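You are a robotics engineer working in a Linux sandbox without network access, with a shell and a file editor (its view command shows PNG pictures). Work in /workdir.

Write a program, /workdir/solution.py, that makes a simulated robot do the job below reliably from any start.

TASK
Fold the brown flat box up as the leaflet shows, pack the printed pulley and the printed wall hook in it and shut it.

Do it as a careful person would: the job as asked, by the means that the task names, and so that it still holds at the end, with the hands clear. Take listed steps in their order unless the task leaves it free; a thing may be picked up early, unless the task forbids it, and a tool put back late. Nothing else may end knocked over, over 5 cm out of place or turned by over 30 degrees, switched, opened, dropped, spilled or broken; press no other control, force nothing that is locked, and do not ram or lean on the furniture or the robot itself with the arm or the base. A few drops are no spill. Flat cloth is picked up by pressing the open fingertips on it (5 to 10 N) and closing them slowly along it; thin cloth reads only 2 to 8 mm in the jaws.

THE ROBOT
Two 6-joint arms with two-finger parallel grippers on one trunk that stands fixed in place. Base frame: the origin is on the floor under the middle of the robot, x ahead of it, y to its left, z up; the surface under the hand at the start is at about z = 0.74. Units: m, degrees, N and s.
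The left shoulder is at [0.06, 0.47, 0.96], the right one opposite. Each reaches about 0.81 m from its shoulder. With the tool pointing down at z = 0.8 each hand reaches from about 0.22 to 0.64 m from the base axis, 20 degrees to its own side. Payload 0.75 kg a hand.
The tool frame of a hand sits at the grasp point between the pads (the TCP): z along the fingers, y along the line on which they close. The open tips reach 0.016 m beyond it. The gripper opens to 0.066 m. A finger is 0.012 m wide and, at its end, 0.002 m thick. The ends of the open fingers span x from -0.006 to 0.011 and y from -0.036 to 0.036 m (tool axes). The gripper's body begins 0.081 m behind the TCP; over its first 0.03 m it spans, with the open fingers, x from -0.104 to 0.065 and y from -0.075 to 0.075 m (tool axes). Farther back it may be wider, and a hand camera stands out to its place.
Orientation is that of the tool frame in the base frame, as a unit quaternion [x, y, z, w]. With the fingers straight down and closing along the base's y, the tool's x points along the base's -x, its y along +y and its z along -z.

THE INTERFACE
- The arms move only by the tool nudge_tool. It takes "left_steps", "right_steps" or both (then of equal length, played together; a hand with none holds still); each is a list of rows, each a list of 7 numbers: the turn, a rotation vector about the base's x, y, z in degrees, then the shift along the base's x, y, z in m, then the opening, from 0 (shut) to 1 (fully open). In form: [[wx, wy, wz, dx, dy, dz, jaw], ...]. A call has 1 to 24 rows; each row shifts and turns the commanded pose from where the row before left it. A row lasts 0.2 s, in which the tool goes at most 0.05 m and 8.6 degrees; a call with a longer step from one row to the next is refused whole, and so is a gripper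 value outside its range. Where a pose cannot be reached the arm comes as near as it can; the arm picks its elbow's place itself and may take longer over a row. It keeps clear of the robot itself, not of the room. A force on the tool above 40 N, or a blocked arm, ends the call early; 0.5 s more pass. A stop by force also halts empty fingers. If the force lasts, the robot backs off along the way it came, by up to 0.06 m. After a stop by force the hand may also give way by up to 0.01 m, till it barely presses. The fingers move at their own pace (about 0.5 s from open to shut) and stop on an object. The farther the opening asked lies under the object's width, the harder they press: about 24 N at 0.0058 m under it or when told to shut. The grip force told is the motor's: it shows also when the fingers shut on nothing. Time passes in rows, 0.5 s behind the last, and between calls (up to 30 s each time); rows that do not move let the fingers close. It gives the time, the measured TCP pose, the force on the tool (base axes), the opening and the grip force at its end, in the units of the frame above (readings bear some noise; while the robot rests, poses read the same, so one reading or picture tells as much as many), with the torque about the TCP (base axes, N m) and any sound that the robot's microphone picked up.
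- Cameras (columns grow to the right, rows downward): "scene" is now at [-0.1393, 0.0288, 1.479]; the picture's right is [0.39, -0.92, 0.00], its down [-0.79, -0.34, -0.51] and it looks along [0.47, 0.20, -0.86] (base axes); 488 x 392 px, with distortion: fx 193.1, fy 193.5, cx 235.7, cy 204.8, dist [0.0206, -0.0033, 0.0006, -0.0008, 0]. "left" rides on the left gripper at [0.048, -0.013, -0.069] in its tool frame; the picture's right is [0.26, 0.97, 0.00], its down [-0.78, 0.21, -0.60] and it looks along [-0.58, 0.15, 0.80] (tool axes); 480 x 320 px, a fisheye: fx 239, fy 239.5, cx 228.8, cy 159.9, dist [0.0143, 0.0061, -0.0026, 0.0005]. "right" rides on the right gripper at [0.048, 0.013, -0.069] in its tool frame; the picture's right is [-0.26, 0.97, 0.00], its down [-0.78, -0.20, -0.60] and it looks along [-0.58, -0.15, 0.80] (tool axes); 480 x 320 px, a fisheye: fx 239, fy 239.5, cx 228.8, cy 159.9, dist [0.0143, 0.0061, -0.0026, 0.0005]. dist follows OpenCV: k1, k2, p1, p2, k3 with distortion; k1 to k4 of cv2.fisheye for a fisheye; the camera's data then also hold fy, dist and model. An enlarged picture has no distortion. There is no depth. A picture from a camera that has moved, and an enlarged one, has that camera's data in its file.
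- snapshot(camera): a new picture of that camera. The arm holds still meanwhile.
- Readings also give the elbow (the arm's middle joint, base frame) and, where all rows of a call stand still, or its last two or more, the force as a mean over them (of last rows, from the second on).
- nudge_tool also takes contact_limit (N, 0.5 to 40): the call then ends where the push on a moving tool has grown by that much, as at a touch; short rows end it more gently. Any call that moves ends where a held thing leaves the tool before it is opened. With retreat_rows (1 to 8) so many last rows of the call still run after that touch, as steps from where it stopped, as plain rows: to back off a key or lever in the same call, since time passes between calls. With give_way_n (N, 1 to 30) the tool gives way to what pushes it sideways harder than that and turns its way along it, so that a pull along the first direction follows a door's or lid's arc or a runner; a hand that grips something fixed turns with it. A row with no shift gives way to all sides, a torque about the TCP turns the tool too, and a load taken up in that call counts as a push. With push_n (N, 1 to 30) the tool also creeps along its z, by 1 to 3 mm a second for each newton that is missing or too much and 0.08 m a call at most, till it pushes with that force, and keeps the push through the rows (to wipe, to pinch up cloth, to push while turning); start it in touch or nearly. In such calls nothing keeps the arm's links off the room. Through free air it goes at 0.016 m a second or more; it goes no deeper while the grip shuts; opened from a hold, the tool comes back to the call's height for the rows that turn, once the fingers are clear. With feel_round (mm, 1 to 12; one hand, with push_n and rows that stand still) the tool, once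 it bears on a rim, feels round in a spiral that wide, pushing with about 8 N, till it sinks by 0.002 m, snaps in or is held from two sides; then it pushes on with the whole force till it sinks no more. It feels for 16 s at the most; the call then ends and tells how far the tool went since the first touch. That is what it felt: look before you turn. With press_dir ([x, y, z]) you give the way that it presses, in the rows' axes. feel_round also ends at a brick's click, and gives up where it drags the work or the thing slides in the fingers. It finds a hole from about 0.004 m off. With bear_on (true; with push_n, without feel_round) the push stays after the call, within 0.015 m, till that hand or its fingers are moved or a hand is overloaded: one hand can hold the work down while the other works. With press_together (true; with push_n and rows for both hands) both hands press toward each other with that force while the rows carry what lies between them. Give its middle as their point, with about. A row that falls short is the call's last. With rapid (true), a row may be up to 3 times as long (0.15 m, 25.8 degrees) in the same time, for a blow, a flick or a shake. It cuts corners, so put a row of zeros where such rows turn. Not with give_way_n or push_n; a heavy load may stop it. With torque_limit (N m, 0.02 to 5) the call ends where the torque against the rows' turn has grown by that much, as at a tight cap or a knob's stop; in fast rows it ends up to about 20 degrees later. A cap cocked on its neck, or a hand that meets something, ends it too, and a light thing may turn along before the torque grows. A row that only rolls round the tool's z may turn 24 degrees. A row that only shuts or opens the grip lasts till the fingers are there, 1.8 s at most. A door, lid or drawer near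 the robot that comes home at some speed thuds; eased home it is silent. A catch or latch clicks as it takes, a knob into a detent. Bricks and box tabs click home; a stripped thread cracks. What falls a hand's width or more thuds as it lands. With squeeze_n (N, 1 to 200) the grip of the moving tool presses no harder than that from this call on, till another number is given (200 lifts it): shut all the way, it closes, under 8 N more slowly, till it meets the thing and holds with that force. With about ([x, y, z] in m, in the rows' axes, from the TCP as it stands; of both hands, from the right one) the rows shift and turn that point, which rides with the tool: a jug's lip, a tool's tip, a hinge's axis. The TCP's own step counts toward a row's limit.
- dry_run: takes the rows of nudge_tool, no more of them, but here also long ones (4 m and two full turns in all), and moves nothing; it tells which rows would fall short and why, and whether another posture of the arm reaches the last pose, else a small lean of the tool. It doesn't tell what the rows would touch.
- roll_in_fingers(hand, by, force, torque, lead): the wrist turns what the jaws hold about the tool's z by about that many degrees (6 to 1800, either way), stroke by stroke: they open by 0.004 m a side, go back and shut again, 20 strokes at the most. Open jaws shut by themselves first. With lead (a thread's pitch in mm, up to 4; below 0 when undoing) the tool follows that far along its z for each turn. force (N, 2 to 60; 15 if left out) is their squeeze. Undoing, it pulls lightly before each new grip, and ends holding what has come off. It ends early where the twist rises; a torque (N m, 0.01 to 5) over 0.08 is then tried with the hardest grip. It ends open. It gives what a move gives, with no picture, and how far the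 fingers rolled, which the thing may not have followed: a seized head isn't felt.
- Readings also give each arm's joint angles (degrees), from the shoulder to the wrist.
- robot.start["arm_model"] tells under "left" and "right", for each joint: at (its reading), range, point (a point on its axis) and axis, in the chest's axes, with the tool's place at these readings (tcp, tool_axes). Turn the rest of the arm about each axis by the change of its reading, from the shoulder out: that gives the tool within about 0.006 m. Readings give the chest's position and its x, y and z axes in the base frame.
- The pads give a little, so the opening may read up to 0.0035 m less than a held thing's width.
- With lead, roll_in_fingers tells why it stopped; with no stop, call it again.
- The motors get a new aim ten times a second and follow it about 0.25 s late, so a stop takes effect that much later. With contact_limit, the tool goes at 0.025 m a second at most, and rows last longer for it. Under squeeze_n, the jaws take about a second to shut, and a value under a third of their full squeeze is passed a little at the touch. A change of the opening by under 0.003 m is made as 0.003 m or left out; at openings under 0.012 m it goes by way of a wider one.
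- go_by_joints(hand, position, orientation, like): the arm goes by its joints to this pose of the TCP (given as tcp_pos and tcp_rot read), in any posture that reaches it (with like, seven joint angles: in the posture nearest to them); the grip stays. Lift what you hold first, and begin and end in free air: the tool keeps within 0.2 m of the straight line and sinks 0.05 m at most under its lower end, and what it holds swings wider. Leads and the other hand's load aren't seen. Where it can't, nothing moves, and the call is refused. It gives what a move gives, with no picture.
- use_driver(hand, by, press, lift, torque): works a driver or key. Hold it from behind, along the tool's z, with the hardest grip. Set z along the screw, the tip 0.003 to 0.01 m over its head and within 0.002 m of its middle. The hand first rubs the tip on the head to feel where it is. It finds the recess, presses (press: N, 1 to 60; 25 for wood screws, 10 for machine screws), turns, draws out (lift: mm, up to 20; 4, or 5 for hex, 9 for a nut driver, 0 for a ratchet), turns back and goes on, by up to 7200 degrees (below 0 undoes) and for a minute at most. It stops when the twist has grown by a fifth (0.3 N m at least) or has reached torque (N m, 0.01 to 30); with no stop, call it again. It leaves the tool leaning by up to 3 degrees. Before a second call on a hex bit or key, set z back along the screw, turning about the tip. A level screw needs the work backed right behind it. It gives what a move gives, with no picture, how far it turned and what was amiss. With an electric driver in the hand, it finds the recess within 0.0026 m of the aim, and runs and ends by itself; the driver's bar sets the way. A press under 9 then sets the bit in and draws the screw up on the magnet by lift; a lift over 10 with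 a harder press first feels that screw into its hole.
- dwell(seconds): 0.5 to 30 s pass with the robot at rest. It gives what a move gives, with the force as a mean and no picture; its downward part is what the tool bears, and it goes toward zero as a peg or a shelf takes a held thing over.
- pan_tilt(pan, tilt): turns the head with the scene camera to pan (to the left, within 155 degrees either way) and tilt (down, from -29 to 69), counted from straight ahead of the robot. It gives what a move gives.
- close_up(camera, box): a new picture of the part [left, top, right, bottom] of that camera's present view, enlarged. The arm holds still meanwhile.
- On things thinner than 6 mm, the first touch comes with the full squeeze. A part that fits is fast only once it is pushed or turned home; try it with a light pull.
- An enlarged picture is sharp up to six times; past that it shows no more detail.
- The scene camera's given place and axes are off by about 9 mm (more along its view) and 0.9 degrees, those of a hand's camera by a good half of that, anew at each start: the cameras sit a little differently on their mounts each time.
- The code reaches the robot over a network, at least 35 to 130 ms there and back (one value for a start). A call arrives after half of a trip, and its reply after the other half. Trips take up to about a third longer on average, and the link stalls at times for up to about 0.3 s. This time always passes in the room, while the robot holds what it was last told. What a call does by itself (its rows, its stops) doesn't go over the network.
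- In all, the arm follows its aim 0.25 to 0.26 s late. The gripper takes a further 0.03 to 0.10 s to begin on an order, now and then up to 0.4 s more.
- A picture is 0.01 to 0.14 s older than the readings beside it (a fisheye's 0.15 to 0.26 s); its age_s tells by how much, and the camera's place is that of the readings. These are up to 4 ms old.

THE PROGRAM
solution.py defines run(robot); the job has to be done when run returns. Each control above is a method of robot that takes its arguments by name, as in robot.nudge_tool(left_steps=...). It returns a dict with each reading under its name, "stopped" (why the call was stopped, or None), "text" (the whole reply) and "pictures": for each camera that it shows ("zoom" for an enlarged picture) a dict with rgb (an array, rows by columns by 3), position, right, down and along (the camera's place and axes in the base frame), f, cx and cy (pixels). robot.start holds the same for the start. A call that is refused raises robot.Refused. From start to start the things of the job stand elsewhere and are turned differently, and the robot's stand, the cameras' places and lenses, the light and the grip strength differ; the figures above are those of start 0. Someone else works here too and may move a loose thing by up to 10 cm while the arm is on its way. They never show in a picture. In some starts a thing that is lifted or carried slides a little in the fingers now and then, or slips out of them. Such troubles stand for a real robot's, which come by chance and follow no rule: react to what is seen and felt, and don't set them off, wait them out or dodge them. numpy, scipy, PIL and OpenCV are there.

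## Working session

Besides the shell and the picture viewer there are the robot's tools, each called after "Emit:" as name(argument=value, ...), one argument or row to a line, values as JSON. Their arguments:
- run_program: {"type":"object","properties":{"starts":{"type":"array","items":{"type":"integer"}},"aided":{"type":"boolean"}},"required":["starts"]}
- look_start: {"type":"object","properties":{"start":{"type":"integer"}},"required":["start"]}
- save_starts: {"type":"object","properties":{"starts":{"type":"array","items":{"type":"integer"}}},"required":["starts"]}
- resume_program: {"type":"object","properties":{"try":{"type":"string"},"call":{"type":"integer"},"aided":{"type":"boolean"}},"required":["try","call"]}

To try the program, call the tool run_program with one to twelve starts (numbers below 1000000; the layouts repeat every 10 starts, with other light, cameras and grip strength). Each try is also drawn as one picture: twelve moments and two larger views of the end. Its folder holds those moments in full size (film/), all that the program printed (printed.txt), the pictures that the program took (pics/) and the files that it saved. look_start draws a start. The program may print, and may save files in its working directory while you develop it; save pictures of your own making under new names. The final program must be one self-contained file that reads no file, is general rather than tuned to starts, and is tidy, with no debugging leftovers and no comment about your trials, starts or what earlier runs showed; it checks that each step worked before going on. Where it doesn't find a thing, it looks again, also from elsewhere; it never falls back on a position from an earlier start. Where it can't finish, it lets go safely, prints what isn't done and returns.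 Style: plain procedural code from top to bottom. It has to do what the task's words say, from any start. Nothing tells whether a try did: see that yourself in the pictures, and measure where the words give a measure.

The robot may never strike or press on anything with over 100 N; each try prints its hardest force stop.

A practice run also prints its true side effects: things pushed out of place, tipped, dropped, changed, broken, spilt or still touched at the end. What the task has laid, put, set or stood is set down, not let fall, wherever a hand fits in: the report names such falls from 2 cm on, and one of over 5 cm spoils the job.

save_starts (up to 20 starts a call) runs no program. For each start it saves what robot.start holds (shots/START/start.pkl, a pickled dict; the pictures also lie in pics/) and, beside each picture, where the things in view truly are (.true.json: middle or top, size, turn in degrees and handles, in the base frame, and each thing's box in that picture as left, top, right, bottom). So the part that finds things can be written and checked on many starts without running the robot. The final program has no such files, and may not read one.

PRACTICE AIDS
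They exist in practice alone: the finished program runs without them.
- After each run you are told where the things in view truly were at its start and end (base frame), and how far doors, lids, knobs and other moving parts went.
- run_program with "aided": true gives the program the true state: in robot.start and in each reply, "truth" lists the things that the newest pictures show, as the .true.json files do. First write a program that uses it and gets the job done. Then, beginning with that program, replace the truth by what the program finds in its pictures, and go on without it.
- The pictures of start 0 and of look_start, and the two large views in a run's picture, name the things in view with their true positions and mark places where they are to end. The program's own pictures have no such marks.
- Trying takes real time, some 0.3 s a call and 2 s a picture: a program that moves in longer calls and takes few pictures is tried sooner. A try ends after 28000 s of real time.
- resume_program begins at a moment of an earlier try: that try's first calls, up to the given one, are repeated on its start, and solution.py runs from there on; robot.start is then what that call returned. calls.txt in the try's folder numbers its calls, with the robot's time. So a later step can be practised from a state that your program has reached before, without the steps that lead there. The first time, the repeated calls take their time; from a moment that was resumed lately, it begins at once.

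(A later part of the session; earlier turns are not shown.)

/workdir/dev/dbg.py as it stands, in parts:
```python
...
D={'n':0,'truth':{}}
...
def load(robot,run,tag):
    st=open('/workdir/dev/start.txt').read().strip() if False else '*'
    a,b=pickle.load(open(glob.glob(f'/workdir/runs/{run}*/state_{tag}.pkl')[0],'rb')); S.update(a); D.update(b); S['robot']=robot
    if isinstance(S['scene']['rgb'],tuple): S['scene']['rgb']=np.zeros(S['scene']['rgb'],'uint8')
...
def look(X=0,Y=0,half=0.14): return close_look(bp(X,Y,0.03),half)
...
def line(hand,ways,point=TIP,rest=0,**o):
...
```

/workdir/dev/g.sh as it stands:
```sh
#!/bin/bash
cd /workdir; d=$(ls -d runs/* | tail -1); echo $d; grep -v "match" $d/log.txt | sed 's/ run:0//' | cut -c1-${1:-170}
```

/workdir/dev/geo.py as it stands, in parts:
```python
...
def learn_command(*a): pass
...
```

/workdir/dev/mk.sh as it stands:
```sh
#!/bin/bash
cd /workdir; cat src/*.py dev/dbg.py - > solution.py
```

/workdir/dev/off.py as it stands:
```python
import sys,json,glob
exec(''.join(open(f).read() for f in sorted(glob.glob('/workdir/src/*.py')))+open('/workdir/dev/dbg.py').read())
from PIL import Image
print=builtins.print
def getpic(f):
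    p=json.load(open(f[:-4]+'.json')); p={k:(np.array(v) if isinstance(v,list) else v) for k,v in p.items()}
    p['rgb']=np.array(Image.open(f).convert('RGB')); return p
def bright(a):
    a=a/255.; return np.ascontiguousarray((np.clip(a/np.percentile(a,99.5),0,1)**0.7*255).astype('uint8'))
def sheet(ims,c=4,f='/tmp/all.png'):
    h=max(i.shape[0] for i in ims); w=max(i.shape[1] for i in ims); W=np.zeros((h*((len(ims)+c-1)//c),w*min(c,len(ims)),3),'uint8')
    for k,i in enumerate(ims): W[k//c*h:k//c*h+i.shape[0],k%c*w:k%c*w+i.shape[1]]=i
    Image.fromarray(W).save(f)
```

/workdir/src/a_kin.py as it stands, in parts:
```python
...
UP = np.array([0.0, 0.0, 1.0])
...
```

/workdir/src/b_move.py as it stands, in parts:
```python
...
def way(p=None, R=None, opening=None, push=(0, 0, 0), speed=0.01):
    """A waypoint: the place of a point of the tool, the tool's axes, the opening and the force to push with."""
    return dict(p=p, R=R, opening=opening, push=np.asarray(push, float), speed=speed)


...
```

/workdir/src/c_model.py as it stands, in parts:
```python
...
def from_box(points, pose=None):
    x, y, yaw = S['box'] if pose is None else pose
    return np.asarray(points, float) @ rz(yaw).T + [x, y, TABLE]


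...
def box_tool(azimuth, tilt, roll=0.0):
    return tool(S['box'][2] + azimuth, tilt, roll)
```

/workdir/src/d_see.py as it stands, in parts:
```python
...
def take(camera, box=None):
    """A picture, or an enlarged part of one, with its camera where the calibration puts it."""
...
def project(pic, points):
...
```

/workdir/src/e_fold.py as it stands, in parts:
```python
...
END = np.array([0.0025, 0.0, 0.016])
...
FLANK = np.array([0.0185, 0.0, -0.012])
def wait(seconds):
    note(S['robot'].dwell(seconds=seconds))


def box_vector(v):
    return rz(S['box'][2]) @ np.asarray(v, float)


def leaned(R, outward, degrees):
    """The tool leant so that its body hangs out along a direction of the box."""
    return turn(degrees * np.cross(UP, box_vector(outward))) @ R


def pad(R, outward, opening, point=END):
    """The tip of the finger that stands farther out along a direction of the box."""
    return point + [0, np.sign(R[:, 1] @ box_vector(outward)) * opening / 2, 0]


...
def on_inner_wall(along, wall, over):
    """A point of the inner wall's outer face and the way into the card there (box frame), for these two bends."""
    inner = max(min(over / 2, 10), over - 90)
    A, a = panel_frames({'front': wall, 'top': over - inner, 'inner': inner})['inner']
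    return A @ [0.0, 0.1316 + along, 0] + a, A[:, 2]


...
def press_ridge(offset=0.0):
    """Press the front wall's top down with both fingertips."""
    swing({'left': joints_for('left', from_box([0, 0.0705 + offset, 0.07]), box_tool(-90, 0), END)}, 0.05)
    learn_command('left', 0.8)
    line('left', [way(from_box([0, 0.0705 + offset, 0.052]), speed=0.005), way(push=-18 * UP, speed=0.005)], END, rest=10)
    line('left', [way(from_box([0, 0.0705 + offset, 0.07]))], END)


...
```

```bash
cd /workdir; cat > /tmp/exp.py <<'E'
def astride(width, height, down, opening):
    return way(from_box([0, 0.0785 - width / 2, height]), box_tool(0, 0), opening, -down * UP, 0.004)
def run(robot):
    load(robot,RUN,CALL); D['ang']='F T I'
    line('left',[astride(0.01,0.008,0,0.013),astride(0.01,0.02,0,0.013)],END,rest=1)
    line('left',[astride(0.01,0.02,0,0)],END,rest=5,squeeze_n=7)
    for f in (8,14,20):
        line('left',[astride(0.01,0.02,f,0)],END,rest=4)
    wait(4)
    line('left',[astride(0.01,0.02,4,0.016),astride(0.01,0.02,0,0.03)],END,rest=3,squeeze_n=200)
    line('left',[astride(0.01,0.075,0,0.03)],END)
    learn_command('left',0.8)
    line('right', [way(opening=0.0445, push=-8 * UP, speed=0.004)], FLANK, rest=1)
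    press_ridge(0)
E
(echo "RUN,CALL='050_start6',293"; cat /tmp/exp.py) | dev/mk.sh
```

```text
(no output)
```

Emit:
resume_program(
  try="050_start6",
  call=293,
  aided=true,
)

```text
start 6: the program ran to its end; ended at 551 s after 12 calls; force stops 0; side effects: print box right back ear is still touched; print box left back ear is still touched; picture: runs/051_start6/film.png
truly, at the start (base frame, m): brown flat box middle [0.434, 0.014, 0.741], turned 170.0 degrees; printed pulley middle [0.653, 0.134, 0.749], turned 99.0 degrees; brown flat box inside top [0.434, 0.012, 0.743], turned 170.0 degrees; printed wall hook middle [0.566, -0.216, 0.749], turned -100.0 degrees; brown flat box lid middle [0.4, -0.18, 0.741], turned to 0.0 degrees (shut 90.0, open 0.0); brown flat box lid flap middle [0.384, -0.269, 0.741], turned to 0.0 degrees (shut 90.0, open 0.0); brown flat box right lid wing middle [0.306, -0.166, 0.741], turned to 0.0 degrees (shut 90.0, open 0.0); planet gear middle [0.385, 0.695, 0.752], turned 101.0 degrees; brown flat box left lid wing middle [0.494, -0.199, 0.741], turned to 0.0 degrees (shut 90.0, open 0.0); brown flat box back wall middle [0.417, -0.086, 0.741], turned to -0.0 degrees (shut 90.0, open 0.0); planet gear middle [0.41, 0.772, 0.752], turned 112.0 degrees; brown flat box right back ear middle [0.313, -0.067, 0.741], turned to 0.0 degrees (shut 90.0, open 0.0); brown flat box left back ear middle [0.521, -0.103, 0.741], turned to 0.0 degrees (shut 90.0, open 0.0); sun gear middle [0.385, 0.535, 0.769], turned -83.0 degrees; brown flat box right side middle [0.33, 0.032, 0.741], turned to -0.0 degrees (shut 90.0, open 0.0); ring gear middle [0.56, 0.715, 0.748], turned -90.0 degrees
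truly, at the end (base frame, m): brown flat box middle [0.425, 0.083, 0.741], turned -179.0 degrees; printed pulley middle [0.653, 0.134, 0.749], turned 99.0 degrees; brown flat box inside top [0.425, 0.082, 0.743], turned -179.0 degrees; brown flat box inner wall middle [0.423, 0.168, 0.795], turned to 69.2 degrees (shut 90.0, open 0.0); brown flat box wall top middle [0.422, 0.19, 0.783], turned to 36.9 degrees (shut 90.0, open 0.0); brown flat box left back ear middle [0.481, 0.012, 0.765], turned to 90.5 degrees (shut 90.0, open 0.0); brown flat box right back ear middle [0.372, 0.01, 0.765], turned to 92.7 degrees (shut 90.0, open 0.0); brown flat box back wall middle [0.427, -0.017, 0.742], turned to 0.2 degrees (shut 90.0, open 0.0); brown flat box front wall middle [0.423, 0.175, 0.76], turned to 51.7 degrees (shut 90.0, open 0.0); brown flat box left front ear middle [0.475, 0.159, 0.765], turned to 87.7 degrees (shut 90.0, open 0.0); brown flat box right front ear middle [0.371, 0.157, 0.765], turned to 87.9 degrees (shut 90.0, open 0.0); brown flat box left side middle [0.506, 0.085, 0.766], turned to 90.4 degrees (shut 90.0, open 0.0); brown flat box right side middle [0.344, 0.082, 0.766], turned to 90.7 degrees (shut 90.0, open 0.0); brown flat box lid middle [0.429, -0.113, 0.742], turned to -0.2 degrees (shut 90.0, open 0.0); brown flat box right lid wing middle [0.334, -0.118, 0.742], turned to 0.8 degrees (shut 90.0, open 0.0); pin cap middle [0.375, 0.345, 0.746], turned 90.0 degrees
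truly, parts that move: brown flat box lid turns from 90 (shut) to 0 (open) degrees: 0 at the start, -0.4 to 0 on the way, -0.2 at the end; brown flat box lid flap turns from 90 (shut) to 0 (open) degrees: 0 at the start, 0 to 0.4 on the way, 0.4 at the end; brown flat box right lid wing turns from 90 (shut) to 0 (open) degrees: 0 at the start, 0 to 0.9 on the way, 0.8 at the end; brown flat box left lid wing turns from 90 (shut) to 0 (open) degrees: 0 at the start, 0 to 0.5 on the way, 0.5 at the end; brown flat box back wall turns from 90 (shut) to 0 (open) degrees: -0 at the start, -0 to 1.8 on the way, 0.2 at the end; brown flat box right back ear turns from 90 (shut) to 0 (open) degrees: 0 at the start, -3.1 to 147.4 on the way, 92.7 at the end; brown flat box left back ear turns from 90 (shut) to 0 (open) degrees: 0 at the start, -1.8 to 148.3 on the way, 90.5 at the end; brown flat box right side turns from 90 (shut) to 0 (open) degrees: -0 at the start, -0 to 136 on the way, 90.7 at the end
```

```bash
cd /workdir; dev/g.sh
```

```text
runs/051_start6
294 l [-3 73 14] e [-3 -0 -6] F [5 -7 -10] g13/2 box [1 -1 3] 1/1 bN=98 F=90.2 T=62.9 I=115.5
295 l [-3 72 15] e [-3 -1 -5] F [10 -12 -4] g8/14 box [1 -0 4] 1/2 fN=90 F=90.4 T=62.8 I=116.9 B=2
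296 l [-5 74 10] e [-5 0 -10] F [-1 -1 10] g8/15 box [0 1 1] 1/0 bN=95 bF=92 F=90.4 T=62.8 I=116.9 B=0
297 l [-5 74 10] e [-5 0 -10] F [-2 -2 18] g8/15 box [0 1 1] 1/0 F=90.4 T=63.1 I=116.6
298 l [-5 74 9] e [-5 0 -11] F [7 -8 25] g8/14 box [0 1 1] 1/0 F=90.3 T=64.3 I=115.5
300 l [-2 72 17] e [-2 -1 -3] F [-1 -2 -8] g30/1 box [0 1 1] 1/0 F=88.8 T=56.3 I=103.1
301 l [-0 74 73] e [-0 0 -2] F [1 -1 -9] g30/0 box [0 1 1] 1/0 F=54.4 T=36.9 I=69.1
302 r [-1 -70 38] e [-1 4 0] F [4 5 3] g42/0 box [0 1 1] 1/0 sN=90 sF=90 fN=88 fF=87 F=53.9 T=36.9 I=69.1
304 press_ridge:4 l [-2 69 49] e [-2 -1 -3] F [0 -0 31] g50/0 box [0 1 1] 1/0 bN=92 bF=90 F=51.7 T=37.6 I=85.5
305 press_ridge:5 l [-3 71 68] e [-3 0 -2] F [3 -1 -8] g50/0 box [0 1 1] 1/0 F=51.7 T=36.9 I=69.2
```

```bash
cd /workdir; cat > /tmp/exp.py <<'E'
def cage(lean, opening, down, y=0.0695, z=0.008):
    R = leaned(box_tool(0,0),(0,-1,0),lean)
    return way(from_box([0,y,z]) + R@(END - pad(R,(0,-1,0),opening)), R, opening, -down*UP, 0.003)
def run(robot):
    load(robot,RUN,CALL); D['ang']='F T I'
    line('left',[cage(0,0,4)],END,rest=1)
    line('left',[cage(10,0,4)],END,rest=1)
    line('left',[cage(10,0.016,4)],END,rest=4)
    line('left',[cage(16,0.02,4)],END,rest=4)
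    line('left',[cage(16,0.016,4)],END,rest=4)
    line('left',[cage(16,0.02,2)],END,rest=4)
    line('left',[cage(16,0.036,0,0.062)],END,rest=2)
    line('left',[cage(0,0.036,0,0.056,0.075)],END)
    learn_command('left',0.8)
    line('right', [way(opening=0.0445, push=-8 * UP, speed=0.004)], FLANK, rest=1)
    press_ridge(0)
E
(echo "RUN,CALL='050_start6',293"; cat /tmp/exp.py) | dev/mk.sh
```

```text
(no output)
```

Emit:
resume_program(
  try="050_start6",
  call=293,
  aided=true,
)

```text
start 6: the program ran to its end; ended at 546 s after 12 calls; force stops 0; side effects: print box right back ear is still touched; print box left back ear is still touched; picture: runs/052_start6/film.png
truly, at the start (base frame, m): brown flat box middle [0.434, 0.014, 0.741], turned 170.0 degrees; printed pulley middle [0.653, 0.134, 0.749], turned 99.0 degrees; brown flat box inside top [0.434, 0.012, 0.743], turned 170.0 degrees; printed wall hook middle [0.566, -0.216, 0.749], turned -100.0 degrees; brown flat box lid middle [0.4, -0.18, 0.741], turned to 0.0 degrees (shut 90.0, open 0.0); brown flat box lid flap middle [0.384, -0.269, 0.741], turned to 0.0 degrees (shut 90.0, open 0.0); brown flat box right lid wing middle [0.306, -0.166, 0.741], turned to 0.0 degrees (shut 90.0, open 0.0); planet gear middle [0.385, 0.695, 0.752], turned 101.0 degrees; brown flat box left lid wing middle [0.494, -0.199, 0.741], turned to 0.0 degrees (shut 90.0, open 0.0); brown flat box back wall middle [0.417, -0.086, 0.741], turned to -0.0 degrees (shut 90.0, open 0.0); planet gear middle [0.41, 0.772, 0.752], turned 112.0 degrees; brown flat box right back ear middle [0.313, -0.067, 0.741], turned to 0.0 degrees (shut 90.0, open 0.0); brown flat box left back ear middle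 [0.521, -0.103, 0.741], turned to 0.0 degrees (shut 90.0, open 0.0); sun gear middle [0.385, 0.535, 0.769], turned -83.0 degrees; brown flat box right side middle [0.33, 0.032, 0.741], turned to -0.0 degrees (shut 90.0, open 0.0); ring gear middle [0.56, 0.715, 0.748], turned -90.0 degrees
truly, at the end (base frame, m): brown flat box middle [0.426, 0.081, 0.741], turned -180.0 degrees; printed pulley middle [0.653, 0.134, 0.749], turned 99.0 degrees; brown flat box inside top [0.426, 0.079, 0.743], turned -180.0 degrees; brown flat box inner wall middle [0.426, 0.167, 0.795], turned to 69.3 degrees (shut 90.0, open 0.0); brown flat box wall top middle [0.426, 0.188, 0.782], turned to 36.0 degrees (shut 90.0, open 0.0); brown flat box left back ear middle [0.481, 0.01, 0.765], turned to 94.9 degrees (shut 90.0, open 0.0); brown flat box right back ear middle [0.372, 0.01, 0.765], turned to 95.6 degrees (shut 90.0, open 0.0); brown flat box front wall middle [0.426, 0.173, 0.76], turned to 50.4 degrees (shut 90.0, open 0.0); brown flat box back wall middle [0.427, -0.02, 0.742], turned to 0.1 degrees (shut 90.0, open 0.0); brown flat box right front ear middle [0.374, 0.155, 0.765], turned to 87.8 degrees (shut 90.0, open 0.0); brown flat box left front ear middle [0.478, 0.155, 0.765], turned to 87.6 degrees (shut 90.0, open 0.0); brown flat box left side middle [0.508, 0.081, 0.766], turned to 90.4 degrees (shut 90.0, open 0.0); brown flat box right side middle [0.345, 0.08, 0.766], turned to 90.6 degrees (shut 90.0, open 0.0); brown flat box lid middle [0.427, -0.116, 0.742], turned to -0.1 degrees (shut 90.0, open 0.0); brown flat box right lid wing middle [0.332, -0.119, 0.742], turned to 0.8 degrees (shut 90.0, open 0.0); pin cap middle [0.375, 0.345, 0.746], turned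 90.0 degrees
truly, parts that move: brown flat box lid turns from 90 (shut) to 0 (open) degrees: 0 at the start, -0.2 to 0 on the way, -0.1 at the end; brown flat box lid flap turns from 90 (shut) to 0 (open) degrees: 0 at the start, 0 to 0 on the way, 0 at the end; brown flat box right lid wing turns from 90 (shut) to 0 (open) degrees: 0 at the start, 0 to 0.8 on the way, 0.8 at the end; brown flat box left lid wing turns from 90 (shut) to 0 (open) degrees: 0 at the start, 0 to 0 on the way, 0 at the end; brown flat box back wall turns from 90 (shut) to 0 (open) degrees: -0 at the start, -0 to 0.3 on the way, 0.1 at the end; brown flat box right back ear turns from 90 (shut) to 0 (open) degrees: 0 at the start, 0 to 97.3 on the way, 95.6 at the end; brown flat box left back ear turns from 90 (shut) to 0 (open) degrees: 0 at the start, 0 to 96.2 on the way, 94.9 at the end; brown flat box right side turns from 90 (shut) to 0 (open) degrees: -0 at the start, -0 to 92 on the way, 90.6 at the end
```

```bash
cd /workdir; dev/g.sh
```

```text
runs/052_start6
294 l [-1 71 5] e [-1 2 -3] F [-13 11 9] g8/14 box [1 -1 1] 0/0 fN=90 bN=97 F=90.3 T=64.7 I=115.1
295 l [0 73 4] e [0 3 -4] F [-13 16 10] g11/23 box [2 -2 2] 0/0 F=90.5 T=64.9 I=114.9
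296 l [-2 75 3] e [-2 -2 -6] F [14 -15 -4] g17/1 box [2 -1 1] 0/0 F=90.4 T=63.3 I=116.3
297 l [-2 77 5] e [-2 -2 -6] F [-13 10 7] g20/0 box [2 -1 1] 0/0 F=90.3 T=62.9 I=116.3
298 l [-2 76 4] e [-2 -2 -6] F [-11 10 5] g16/1 box [1 -1 1] 0/0 F=90.4 T=62.8 I=116.8
299 l [-2 77 5] e [-2 -2 -6] F [16 -16 -6] g20/2 box [1 -1 1] 0/0 F=90.4 T=62.7 I=116.7
300 l [-1 80 8] e [-1 0 -5] F [14 -16 -9] g36/1 box [1 -1 1] 0/0 F=89.8 T=59.4 I=112.3
301 l [0 74 72] e [0 -0 -3] F [15 -13 -4] g36/0 box [1 -1 1] 0/0 F=54.4 T=36.0 I=69.3
302 r [-1 -70 38] e [-1 4 0] F [5 6 3] g42/0 box [1 -1 1] 0/0 sF=90 fN=88 fF=87 F=54.0 T=36.0 I=69.3
304 press_ridge:4 l [-2 72 49] e [-2 1 -3] F [-7 6 28] g50/0 box [1 -1 1] 0/0 bN=95 F=50.2 T=40.6 I=82.7
305 press_ridge:5 l [-2 71 67] e [-2 1 -3] F [0 -0 -9] g50/0 box [1 -1 1] 0/0 F=50.4 T=36.0 I=69.3
```

```bash
cd /workdir; cat > /tmp/exp.py <<'E'
def astride(width, height, down, opening):
    return way(from_box([0, 0.0785 - width / 2, height]), box_tool(0, 0), opening, -down * UP, 0.004)
def run(robot):
    load(robot,RUN,CALL); D['ang']='F T I sN sF'
    line('right', [way(opening=0.047, push=-8 * UP, speed=0.004)], FLANK, rest=2)
    line('left', [astride(0.01, 0.008, 8, 0)], END, rest=2)
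    line('left', [astride(0.01, 0.008, 8, 0.008)], END, rest=4)
    line('left', [astride(0.01, 0.008, 8, 0.012)], END, rest=4)
    line('left', [astride(0.01, 0.008, 2, 0.02), astride(0.01, 0.008, 0, 0.03), astride(0.01, 0.075, 0, 0.03)], END)
    learn_command('left',0.8)
    press_ridge(0)
E
(echo "RUN,CALL='050_start6',293"; cat /tmp/exp.py) | dev/mk.sh
```

```text
(no output)
```

Emit:
resume_program(
  try="050_start6",
  call=293,
  aided=true,
)

```text
start 6: the program ran to its end; ended at 539 s after 8 calls; force stops 0; side effects: print box right back ear is still touched; print box left back ear is still touched; picture: runs/053_start6/film.png
truly, at the start (base frame, m): brown flat box middle [0.434, 0.014, 0.741], turned 170.0 degrees; printed pulley middle [0.653, 0.134, 0.749], turned 99.0 degrees; brown flat box inside top [0.434, 0.012, 0.743], turned 170.0 degrees; printed wall hook middle [0.566, -0.216, 0.749], turned -100.0 degrees; brown flat box lid middle [0.4, -0.18, 0.741], turned to 0.0 degrees (shut 90.0, open 0.0); brown flat box lid flap middle [0.384, -0.269, 0.741], turned to 0.0 degrees (shut 90.0, open 0.0); brown flat box right lid wing middle [0.306, -0.166, 0.741], turned to 0.0 degrees (shut 90.0, open 0.0); planet gear middle [0.385, 0.695, 0.752], turned 101.0 degrees; brown flat box left lid wing middle [0.494, -0.199, 0.741], turned to 0.0 degrees (shut 90.0, open 0.0); brown flat box back wall middle [0.417, -0.086, 0.741], turned to -0.0 degrees (shut 90.0, open 0.0); planet gear middle [0.41, 0.772, 0.752], turned 112.0 degrees; brown flat box right back ear middle [0.313, -0.067, 0.741], turned to 0.0 degrees (shut 90.0, open 0.0); brown flat box left back ear middle [0.521, -0.103, 0.741], turned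 to 0.0 degrees (shut 90.0, open 0.0); sun gear middle [0.385, 0.535, 0.769], turned -83.0 degrees; brown flat box right side middle [0.33, 0.032, 0.741], turned to -0.0 degrees (shut 90.0, open 0.0); ring gear middle [0.56, 0.715, 0.748], turned -90.0 degrees
truly, at the end (base frame, m): brown flat box middle [0.426, 0.083, 0.741], turned -180.0 degrees; printed pulley middle [0.653, 0.134, 0.749], turned 99.0 degrees; brown flat box inside top [0.426, 0.081, 0.743], turned -180.0 degrees; brown flat box inner wall middle [0.426, 0.169, 0.796], turned to 68.0 degrees (shut 90.0, open 0.0); brown flat box wall top middle [0.426, 0.19, 0.783], turned to 36.0 degrees (shut 90.0, open 0.0); brown flat box left back ear middle [0.481, 0.011, 0.765], turned to 91.1 degrees (shut 90.0, open 0.0); brown flat box right back ear middle [0.372, 0.011, 0.765], turned to 92.2 degrees (shut 90.0, open 0.0); brown flat box back wall middle [0.427, -0.018, 0.741], turned to 0.1 degrees (shut 90.0, open 0.0); brown flat box front wall middle [0.426, 0.175, 0.76], turned to 51.3 degrees (shut 90.0, open 0.0); brown flat box right front ear middle [0.374, 0.157, 0.765], turned to 88.0 degrees (shut 90.0, open 0.0); brown flat box left front ear middle [0.478, 0.158, 0.765], turned to 87.7 degrees (shut 90.0, open 0.0); brown flat box left side middle [0.508, 0.083, 0.766], turned to 90.5 degrees (shut 90.0, open 0.0); brown flat box right side middle [0.345, 0.083, 0.766], turned to 90.9 degrees (shut 90.0, open 0.0); brown flat box lid middle [0.427, -0.113, 0.742], turned to -0.1 degrees (shut 90.0, open 0.0); brown flat box right lid wing middle [0.331, -0.116, 0.742], turned to 0.8 degrees (shut 90.0, open 0.0); pin cap middle [0.375, 0.345, 0.746], turned 90.0 degrees
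truly, parts that move: brown flat box lid turns from 90 (shut) to 0 (open) degrees: 0 at the start, -0.1 to 0 on the way, -0.1 at the end; brown flat box lid flap turns from 90 (shut) to 0 (open) degrees: 0 at the start, 0 to 0 on the way, 0 at the end; brown flat box right lid wing turns from 90 (shut) to 0 (open) degrees: 0 at the start, 0 to 0.8 on the way, 0.8 at the end; brown flat box left lid wing turns from 90 (shut) to 0 (open) degrees: 0 at the start, 0 to 0 on the way, 0 at the end; brown flat box back wall turns from 90 (shut) to 0 (open) degrees: -0 at the start, -0 to 0.2 on the way, 0.1 at the end; brown flat box right back ear turns from 90 (shut) to 0 (open) degrees: 0 at the start, 0 to 97.1 on the way, 92.2 at the end; brown flat box left back ear turns from 90 (shut) to 0 (open) degrees: 0 at the start, 0 to 96.5 on the way, 91.1 at the end; brown flat box right side turns from 90 (shut) to 0 (open) degrees: -0 at the start, -0 to 91.9 on the way, 90.9 at the end
```

```bash
cd /workdir; dev/g.sh
```

```text
runs/053_start6
294 r [-1 -70 39] e [-1 4 1] F [-2 1 5] g44/0 box [1 -1 2] 0/0 sN=90.0 sF=89.1 fN=90 bN=97 bF=96 F=90.3 T=64.1 I=115.6
295 l [-1 71 5] e [-1 -2 -3] F [-4 1 14] g8/14 box [1 -1 1] 0/0 sN=89.9 sF=88.6 F=90.3 T=64.2 I=115.6
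296 l [-1 71 5] e [-1 -2 -3] F [-2 -0 15] g8/14 box [1 -1 1] 0/0 sN=89.9 sF=88.6 F=90.3 T=64.2 I=115.5
297 l [-2 73 1] e [-2 -1 -7] F [-1 -2 12] g12/2 box [1 -1 1] 0/0 sN=89.9 sF=88.5 F=90.3 T=64.2 I=115.3
298 l [0 74 72] e [0 0 -3] F [1 -0 -8] g30/0 box [1 1 1] 0/0 sN=90.5 sF=89.0 fN=88 fF=87 bN=93 bF=92 F=54.1 T=36.0 I=68.0
300 press_ridge:4 l [-1 70 49] e [-1 -0 -3] F [-5 4 29] g50/0 box [1 1 1] 0/0 sN=90.7 sF=90.5 bF=91 F=50.7 T=38.5 I=84.7
301 press_ridge:5 l [-2 71 67] e [-2 0 -3] F [0 1 -9] g50/0 box [1 1 1] 0/0 sN=90.9 sF=90.5 F=51.3 T=36.0 I=68.0
```

```bash
cd /workdir; cat > /tmp/exp.py <<'E'
def zoom(cam,pt,half):
    pic=take(cam); u,v=project(pic,from_box(pt))[0]
    return take(cam,[u-1.5*half,v-half,u+1.5*half,v+half])
def run(robot):
    load(robot,RUN,CALL); D['ang']='F T I sN sF'
    zoom('right',[0.045,0.07,0.01],30); zoom('right',[-0.045,0.07,0.01],30); zoom('right',[0,0.07,0.02],90)
    look(0,0.06,0.07)
    zoom('left',[0.045,0.07,0.01],50)
E
(echo "RUN,CALL='050_start6',293"; cat /tmp/exp.py) | dev/mk.sh
```

```text
(no output)
```

Emit:
resume_program(
  try="050_start6",
  call=293,
  aided=true,
)

```text
start 6: the program ran to its end; ended at 518 s after 9 calls; force stops 0; side effects: print box front is still touched; print box inner is still touched; print box right back ear is still touched; print box left back ear is still touched; picture: runs/054_start6/film.png
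truly, at the start (base frame, m): brown flat box middle [0.434, 0.014, 0.741], turned 170.0 degrees; printed pulley middle [0.653, 0.134, 0.749], turned 99.0 degrees; brown flat box inside top [0.434, 0.012, 0.743], turned 170.0 degrees; printed wall hook middle [0.566, -0.216, 0.749], turned -100.0 degrees; brown flat box lid middle [0.4, -0.18, 0.741], turned to 0.0 degrees (shut 90.0, open 0.0); brown flat box lid flap middle [0.384, -0.269, 0.741], turned to 0.0 degrees (shut 90.0, open 0.0); brown flat box right lid wing middle [0.306, -0.166, 0.741], turned to 0.0 degrees (shut 90.0, open 0.0); planet gear middle [0.385, 0.695, 0.752], turned 101.0 degrees; brown flat box left lid wing middle [0.494, -0.199, 0.741], turned to 0.0 degrees (shut 90.0, open 0.0); brown flat box back wall middle [0.417, -0.086, 0.741], turned to -0.0 degrees (shut 90.0, open 0.0); planet gear middle [0.41, 0.772, 0.752], turned 112.0 degrees; brown flat box right back ear middle [0.313, -0.067, 0.741], turned to 0.0 degrees (shut 90.0, open 0.0); brown flat box left back ear middle [0.521, -0.103, 0.741], turned to 0.0 degrees (shut 90.0, open 0.0); sun gear middle [0.385, 0.535, 0.769], turned -83.0 degrees; brown flat box right side middle [0.33, 0.032, 0.741], turned to -0.0 degrees (shut 90.0, open 0.0); ring gear middle [0.56, 0.715, 0.748], turned -90.0 degrees
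truly, at the end (base frame, m): brown flat box middle [0.426, 0.081, 0.742], turned -180.0 degrees; printed pulley middle [0.653, 0.134, 0.749], turned 99.0 degrees; brown flat box inside top [0.426, 0.079, 0.743], turned -180.0 degrees; brown flat box front wall middle [0.426, 0.157, 0.766], turned to 90.3 degrees (shut 90.0, open 0.0); brown flat box inner wall middle [0.426, 0.151, 0.769], turned to 115.1 degrees (shut 90.0, open 0.0); brown flat box wall top middle [0.426, 0.154, 0.791], turned to 64.6 degrees (shut 90.0, open 0.0); brown flat box left front ear middle [0.478, 0.154, 0.765], turned to 89.8 degrees (shut 90.0, open 0.0); brown flat box right back ear middle [0.373, 0.011, 0.764], turned to 97.1 degrees (shut 90.0, open 0.0); brown flat box left back ear middle [0.48, 0.01, 0.765], turned to 95.9 degrees (shut 90.0, open 0.0); brown flat box back wall middle [0.427, -0.02, 0.741], turned to 0.2 degrees (shut 90.0, open 0.0); brown flat box right side middle [0.346, 0.081, 0.766], turned to 91.9 degrees (shut 90.0, open 0.0); brown flat box left side middle [0.507, 0.081, 0.766], turned to 91.8 degrees (shut 90.0, open 0.0); brown flat box lid middle [0.427, -0.116, 0.742], turned to -0.1 degrees (shut 90.0, open 0.0); brown flat box right lid wing middle [0.331, -0.119, 0.742], turned to 0.8 degrees (shut 90.0, open 0.0); pin cap middle [0.375, 0.345, 0.746], turned 90.0 degrees; gear crank middle [0.445, 0.372, 0.754], turned -90.0 degrees
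truly, parts that move: brown flat box lid turns from 90 (shut) to 0 (open) degrees: 0 at the start, -0.1 to 0 on the way, -0.1 at the end; brown flat box lid flap turns from 90 (shut) to 0 (open) degrees: 0 at the start, 0 to 0 on the way, 0 at the end; brown flat box right lid wing turns from 90 (shut) to 0 (open) degrees: 0 at the start, 0 to 0.8 on the way, 0.8 at the end; brown flat box left lid wing turns from 90 (shut) to 0 (open) degrees: 0 at the start, 0 to 0 on the way, 0 at the end; brown flat box back wall turns from 90 (shut) to 0 (open) degrees: -0 at the start, -0 to 0.2 on the way, 0.2 at the end; brown flat box right back ear turns from 90 (shut) to 0 (open) degrees: 0 at the start, 0 to 97.1 on the way, 97.1 at the end; brown flat box left back ear turns from 90 (shut) to 0 (open) degrees: 0 at the start, 0 to 96 on the way, 95.9 at the end; brown flat box right side turns from 90 (shut) to 0 (open) degrees: -0 at the start, -0 to 91.9 on the way, 91.9 at the end
```

```bash
cd /workdir; cat > /tmp/t3.py <<'E'
exec(open('/workdir/dev/off.py').read())
d=sorted(glob.glob('/workdir/runs/*'))[-1]
fs=sorted(glob.glob(d+'/pics/*zoom.png'))[-5:]; print(fs)
sheet([bright(getpic(f)['rgb']) for f in fs],3)
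E
python3 /tmp/t3.py
```

```text
['/workdir/runs/054_start6/pics/339_zoom.png', '/workdir/runs/054_start6/pics/341_zoom.png', '/workdir/runs/054_start6/pics/343_zoom.png', '/workdir/runs/054_start6/pics/344_zoom.png', '/workdir/runs/054_start6/pics/346_zoom.png']
```

View /tmp/all.png

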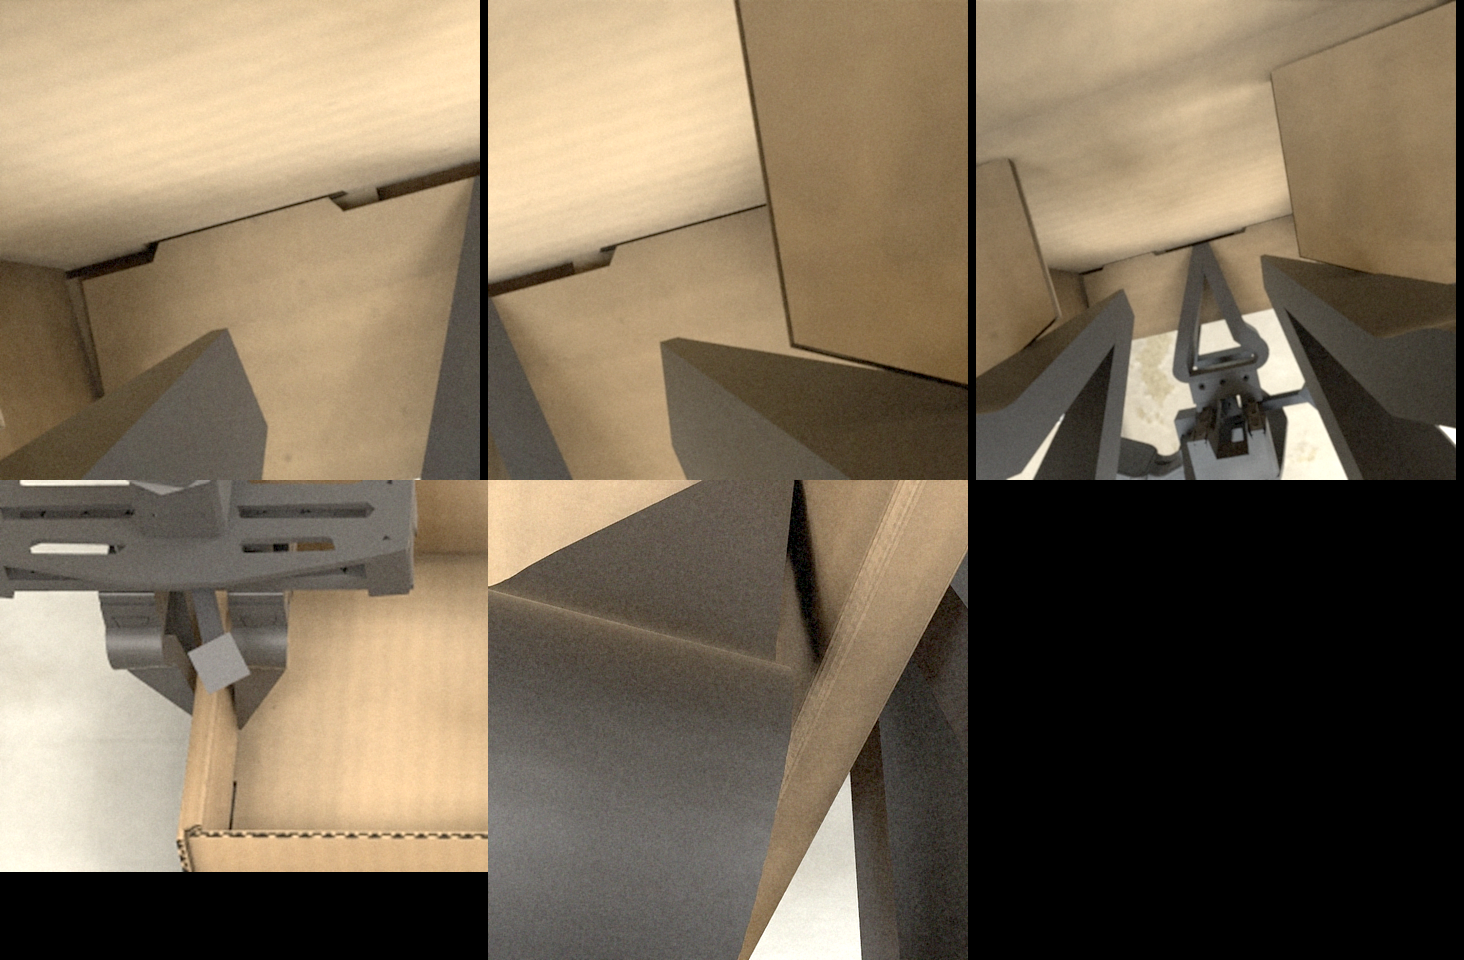

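```bash
cd /workdir; cat > /tmp/exp.py <<'E'
def span(wall, over, outside, height, inward, down, along=0.035):
    front, back = on_inner_wall(along, wall, over)[0], np.array([0, 0.0767 + outside, height])
    lean = np.degrees(np.arctan2(front[2] - back[2], back[1] - front[1]))
    return way(from_box((front + back) / 2), leaned(box_tool(0, 0), (0, 1, 0), lean), np.linalg.norm(front - back),
               box_vector([0, -inward, -down]), 0.005)
def astride(width, height, down, opening):
    return way(from_box([0, 0.0785 - width / 2, height]), box_tool(0, 0), opening, -down * UP, 0.004)
def run(robot):
    load(robot,RUN,CALL); D['ang']='F T I'; D['film']=('run',); D['at']=(0,0.06,0.08)
    over = ((88, 52, 0.018, 0.048, 1.2, 1), (90, 70, 0.010, 0.037, 1, 2),(90, 92, 0.008, 0.031, 0.5, 3), (90, 110, 0.008, 0.028, 0, 3), (90, 125, 0.007, 0.025, 0, 3), (90, 140, 0.007, 0.022, 0, 2.5))
    for w in [span(*w) for w in over] + [astride(0.036, 0.012, 1.5, 0.036), astride(0.034, 0.007, 0, 0.034)]:
        line('left',[w],END)
E
(echo "RUN,CALL='050_start6',290"; cat /tmp/exp.py) | dev/mk.sh
```

```text
(no output)
```

Emit:
resume_program(
  try="050_start6",
  call=290,
  aided=true,
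)

```text
start 6: the program ran to its end; ended at 522 s after 17 calls; force stops 0; side effects: print box front is still touched; print box inner is still touched; print box right back ear is still touched; print box left back ear is still touched; picture: runs/055_start6/film.png
truly, at the start (base frame, m): brown flat box middle [0.434, 0.014, 0.741], turned 170.0 degrees; printed pulley middle [0.653, 0.134, 0.749], turned 99.0 degrees; brown flat box inside top [0.434, 0.012, 0.743], turned 170.0 degrees; printed wall hook middle [0.566, -0.216, 0.749], turned -100.0 degrees; brown flat box lid middle [0.4, -0.18, 0.741], turned to 0.0 degrees (shut 90.0, open 0.0); brown flat box lid flap middle [0.384, -0.269, 0.741], turned to 0.0 degrees (shut 90.0, open 0.0); brown flat box right lid wing middle [0.306, -0.166, 0.741], turned to 0.0 degrees (shut 90.0, open 0.0); planet gear middle [0.385, 0.695, 0.752], turned 101.0 degrees; brown flat box left lid wing middle [0.494, -0.199, 0.741], turned to 0.0 degrees (shut 90.0, open 0.0); brown flat box back wall middle [0.417, -0.086, 0.741], turned to -0.0 degrees (shut 90.0, open 0.0); planet gear middle [0.41, 0.772, 0.752], turned 112.0 degrees; brown flat box right back ear middle [0.313, -0.067, 0.741], turned to 0.0 degrees (shut 90.0, open 0.0); brown flat box left back ear middle [0.521, -0.103, 0.741], turned to 0.0 degrees (shut 90.0, open 0.0); sun gear middle [0.385, 0.535, 0.769], turned -83.0 degrees; brown flat box right side middle [0.33, 0.032, 0.741], turned to -0.0 degrees (shut 90.0, open 0.0); ring gear middle [0.56, 0.715, 0.748], turned -90.0 degrees
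truly, at the end (base frame, m): brown flat box middle [0.428, 0.08, 0.741], turned 179.0 degrees; printed pulley middle [0.653, 0.134, 0.749], turned 99.0 degrees; brown flat box inside top [0.428, 0.079, 0.743], turned 179.0 degrees; brown flat box inner wall middle [0.428, 0.14, 0.774], turned to 81.1 degrees (shut 90.0, open 0.0); brown flat box front wall middle [0.428, 0.159, 0.766], turned to 86.1 degrees (shut 90.0, open 0.0); brown flat box wall top middle [0.428, 0.157, 0.791], turned to 64.8 degrees (shut 90.0, open 0.0); brown flat box left front ear middle [0.48, 0.153, 0.765], turned to 89.5 degrees (shut 90.0, open 0.0); brown flat box right front ear middle [0.377, 0.154, 0.765], turned to 89.5 degrees (shut 90.0, open 0.0); brown flat box right back ear middle [0.373, 0.01, 0.765], turned to 96.0 degrees (shut 90.0, open 0.0); brown flat box left back ear middle [0.481, 0.009, 0.765], turned to 95.7 degrees (shut 90.0, open 0.0); brown flat box back wall middle [0.427, -0.02, 0.741], turned to 0.1 degrees (shut 90.0, open 0.0); brown flat box right side middle [0.347, 0.081, 0.766], turned to 91.9 degrees (shut 90.0, open 0.0); brown flat box left side middle [0.508, 0.079, 0.766], turned to 91.5 degrees (shut 90.0, open 0.0); brown flat box lid middle [0.426, -0.116, 0.742], turned to -0.1 degrees (shut 90.0, open 0.0); brown flat box right lid wing middle [0.33, -0.118, 0.742], turned to 0.8 degrees (shut 90.0, open 0.0); pin cap middle [0.375, 0.345, 0.746], turned 90.0 degrees
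truly, parts that move: brown flat box lid turns from 90 (shut) to 0 (open) degrees: 0 at the start, -0.4 to 0 on the way, -0.1 at the end; brown flat box lid flap turns from 90 (shut) to 0 (open) degrees: 0 at the start, 0 to 0.4 on the way, 0.4 at the end; brown flat box right lid wing turns from 90 (shut) to 0 (open) degrees: 0 at the start, 0 to 0.9 on the way, 0.8 at the end; brown flat box left lid wing turns from 90 (shut) to 0 (open) degrees: 0 at the start, 0 to 0.5 on the way, 0.5 at the end; brown flat box back wall turns from 90 (shut) to 0 (open) degrees: -0 at the start, -0 to 0.4 on the way, 0.1 at the end; brown flat box right back ear turns from 90 (shut) to 0 (open) degrees: 0 at the start, -3.1 to 147.4 on the way, 96 at the end; brown flat box left back ear turns from 90 (shut) to 0 (open) degrees: 0 at the start, -1.8 to 148.3 on the way, 95.7 at the end; brown flat box right side turns from 90 (shut) to 0 (open) degrees: -0 at the start, -0 to 136 on the way, 91.9 at the end
```

```bash
cd /workdir; dev/g.sh; cat > /tmp/t3.py <<'E'
exec(open('/workdir/dev/off.py').read())
d=sorted(glob.glob('/workdir/runs/*'))[-1]
fs=sorted(glob.glob(d+'/pics/*zoom.png'))[-int(sys.argv[1]):]
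sheet([cv2.resize(bright(getpic(f)['rgb']),None,fx=.7,fy=.7,interpolation=cv2.INTER_AREA) for f in fs],4)
E
python3 /tmp/t3.py 8
```

```text
runs/055_start6
291 l [0 72 62] e [0 1 -1] F [-10 9 6] g55/0 box [2 1 1] 0/0 sN=92 sF=92 fF=90 bN=93 F=90.1 T=29.2 I=19.6
293 l [0 64 51] e [0 1 -1] F [-11 9 6] g55/0 box [2 1 1] 0/0 fN=90 bF=92 F=90.4 T=43.6 I=26.8
295 l [0 62 39] e [0 2 -2] F [-12 10 6] g55/0 box [2 1 1] 0/0 F=90.5 T=66.1 I=28.4
297 l [1 61 33] e [1 0 -1] F [-12 9 8] g51/0 box [2 1 1] 0/0 F=90.2 T=69.7 I=41.4
299 l [1 62 28] e [1 -0 -0] F [-11 9 7] g44/0 box [2 1 1] 0/0 F=90.1 T=70.6 I=54.4
301 l [0 64 22] e [0 -2 -1] F [-10 9 4] g37/1 box [2 1 1] 0/0 F=90.1 T=71.4 I=67.1
   ! 303 ['stopped in row 4 (left hand): the held thing left the tool; the commanded pose is now the ']
304 l [-1 60 10] e [-1 -1 -2] F [-4 2 1] g36/0 box [3 -2 1] -1/0 bN=96 bF=96 F=86.1 T=64.2 I=81.2
306 l [1 60 8] e [1 -2 1] F [5 -4 3] g35/1 box [3 -2 1] -1/0 F=86.1 T=64.8 I=81.1
```

View /tmp/all.png

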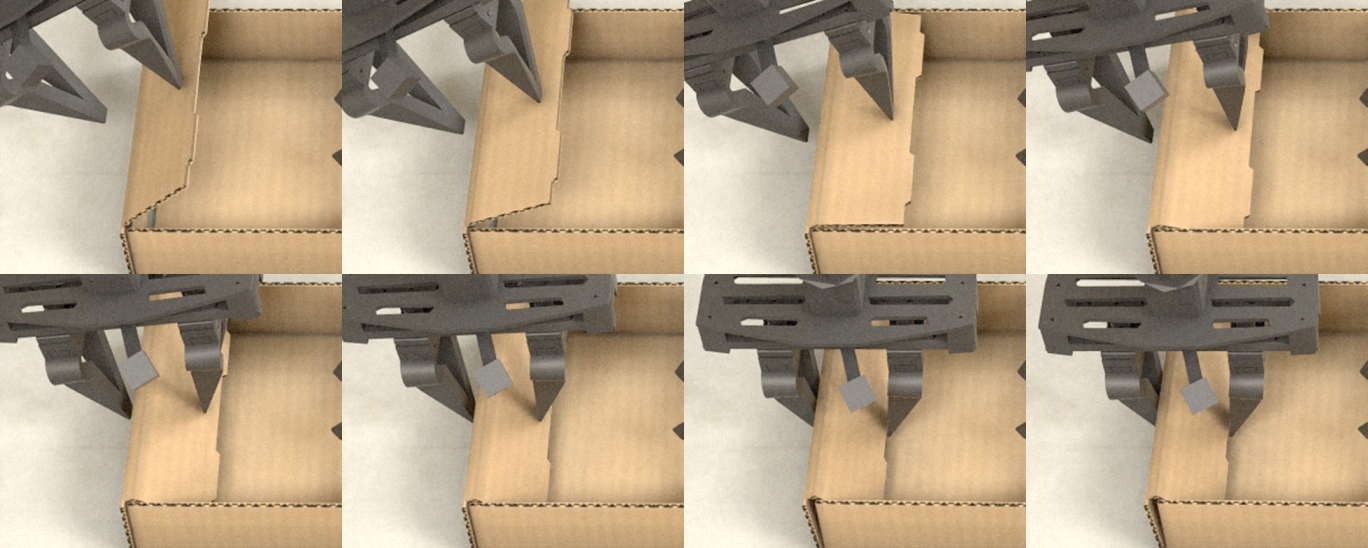

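```bash
cd /workdir; python3 - <<'E'
s=open('/tmp/exp.py').read()
s=s.replace("D['ang']='F T I'; D['film']=('run',); D['at']=(0,0.06,0.08)","D['ang']='F T I sN sF'\n    line('right', [way(from_box([0, -0.074, 0.038]), opening=0.046, push=-9 * UP, speed=0.004)], FLANK, rest=1)")
open('/tmp/exp.py','w').write(s)
E
(echo "RUN,CALL='050_start6',289"; cat /tmp/exp.py) | dev/mk.sh
```

```text
(no output)
```

Emit:
resume_program(
  try="050_start6",
  call=289,
  aided=true,
)

```text
start 6: the program ran to its end; ended at 520 s after 9 calls; force stops 0; side effects: print box front is still touched; print box inner is still touched; print box right back ear is still touched; print box left back ear is still touched; picture: runs/056_start6/film.png
truly, at the start (base frame, m): brown flat box middle [0.434, 0.014, 0.741], turned 170.0 degrees; printed pulley middle [0.653, 0.134, 0.749], turned 99.0 degrees; brown flat box inside top [0.434, 0.012, 0.743], turned 170.0 degrees; printed wall hook middle [0.566, -0.216, 0.749], turned -100.0 degrees; brown flat box lid middle [0.4, -0.18, 0.741], turned to 0.0 degrees (shut 90.0, open 0.0); brown flat box lid flap middle [0.384, -0.269, 0.741], turned to 0.0 degrees (shut 90.0, open 0.0); brown flat box right lid wing middle [0.306, -0.166, 0.741], turned to 0.0 degrees (shut 90.0, open 0.0); planet gear middle [0.385, 0.695, 0.752], turned 101.0 degrees; brown flat box left lid wing middle [0.494, -0.199, 0.741], turned to 0.0 degrees (shut 90.0, open 0.0); brown flat box back wall middle [0.417, -0.086, 0.741], turned to -0.0 degrees (shut 90.0, open 0.0); planet gear middle [0.41, 0.772, 0.752], turned 112.0 degrees; brown flat box right back ear middle [0.313, -0.067, 0.741], turned to 0.0 degrees (shut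 90.0, open 0.0); brown flat box left back ear middle [0.521, -0.103, 0.741], turned to 0.0 degrees (shut 90.0, open 0.0); sun gear middle [0.385, 0.535, 0.769], turned -83.0 degrees; brown flat box right side middle [0.33, 0.032, 0.741], turned to -0.0 degrees (shut 90.0, open 0.0); ring gear middle [0.56, 0.715, 0.748], turned -90.0 degrees
truly, at the end (base frame, m): brown flat box middle [0.427, 0.083, 0.741], turned 180.0 degrees; printed pulley middle [0.653, 0.134, 0.749], turned 99.0 degrees; brown flat box inside top [0.427, 0.081, 0.743], turned 180.0 degrees; brown flat box inner wall middle [0.427, 0.14, 0.769], turned to 48.8 degrees (shut 90.0, open 0.0); brown flat box front wall middle [0.427, 0.16, 0.766], turned to 89.5 degrees (shut 90.0, open 0.0); brown flat box wall top middle [0.427, 0.157, 0.789], turned to 97.5 degrees (shut 90.0, open 0.0); brown flat box left front ear middle [0.479, 0.156, 0.765], turned to 89.6 degrees (shut 90.0, open 0.0); brown flat box right front ear middle [0.375, 0.157, 0.765], turned to 89.6 degrees (shut 90.0, open 0.0); brown flat box right back ear middle [0.373, 0.012, 0.765], turned to 94.9 degrees (shut 90.0, open 0.0); brown flat box left back ear middle [0.481, 0.012, 0.765], turned to 94.2 degrees (shut 90.0, open 0.0); brown flat box back wall middle [0.426, -0.018, 0.741], turned to 0.1 degrees (shut 90.0, open 0.0); brown flat box right side middle [0.346, 0.083, 0.766], turned to 91.6 degrees (shut 90.0, open 0.0); brown flat box left side middle [0.508, 0.083, 0.766], turned to 90.5 degrees (shut 90.0, open 0.0); brown flat box lid middle [0.426, -0.113, 0.742], turned to -0.1 degrees (shut 90.0, open 0.0); brown flat box right lid wing middle [0.331, -0.116, 0.742], turned to 0.8 degrees (shut 90.0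, open 0.0); pin cap middle [0.375, 0.345, 0.746], turned 90.0 degrees
truly, parts that move: brown flat box lid turns from 90 (shut) to 0 (open) degrees: 0 at the start, -0.4 to 0 on the way, -0.1 at the end; brown flat box lid flap turns from 90 (shut) to 0 (open) degrees: 0 at the start, 0 to 0.4 on the way, 0.4 at the end; brown flat box right lid wing turns from 90 (shut) to 0 (open) degrees: 0 at the start, 0 to 0.9 on the way, 0.8 at the end; brown flat box left lid wing turns from 90 (shut) to 0 (open) degrees: 0 at the start, 0 to 0.5 on the way, 0.5 at the end; brown flat box back wall turns from 90 (shut) to 0 (open) degrees: -0 at the start, -0 to 0.4 on the way, 0.1 at the end; brown flat box right back ear turns from 90 (shut) to 0 (open) degrees: 0 at the start, -3.1 to 147.4 on the way, 94.9 at the end; brown flat box left back ear turns from 90 (shut) to 0 (open) degrees: 0 at the start, -1.8 to 148.3 on the way, 94.2 at the end; brown flat box right side turns from 90 (shut) to 0 (open) degrees: -0 at the start, -0 to 136 on the way, 91.6 at the end
```

```bash
cd /workdir; dev/g.sh
```

```text
runs/056_start6
290 r [-1 -71 38] e [-1 3 -0] F [-12 -9 22] g44/0 box [2 1 1] 0/0 sN=92.0 sF=90.1 fN=89 fF=89 bN=92 bF=92 F=76.7 T=21.0 I=14.5
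291 l [0 73 62] e [0 1 -1] F [-11 9 5] g55/0 box [2 1 1] 0/0 sN=92.0 sF=90.1 F=90.1 T=29.0 I=19.5
292 l [0 64 51] e [0 1 -1] F [-10 10 7] g55/0 box [2 1 1] 0/0 sN=92.0 sF=90.1 F=90.5 T=43.7 I=26.8
293 l [0 62 39] e [0 2 -2] F [-12 8 6] g55/0 box [2 1 1] 0/0 sN=92.0 sF=90.1 F=90.5 T=66.5 I=28.2
294 l [1 60 32] e [1 -0 -2] F [-5 3 8] g48/1 box [2 1 1] 0/0 sN=91.8 sF=90.1 F=90.0 T=71.2 I=41.6
295 l [0 62 26] e [0 -0 -2] F [-11 8 6] g43/0 box [2 1 1] 0/0 sN=91.6 sF=90.1 bN=94 F=90.1 T=81.7 I=45.0
296 l [-0 63 22] e [-0 -2 -1] F [-10 9 6] g38/0 box [2 1 1] 0/0 sN=91.6 sF=90.3 bF=94 F=89.3 T=92.1 I=44.7
297 l [1 61 12] e [1 0 0] F [-6 6 8] g36/1 box [2 1 1] 0/0 sN=91.6 sF=90.4 F=89.4 T=97.5 I=46.6
298 l [1 61 10] e [1 -0 3] F [1 0 11] g35/2 box [2 1 1] 0/0 sN=91.6 sF=90.5 F=89.5 T=97.5 I=48.8
```

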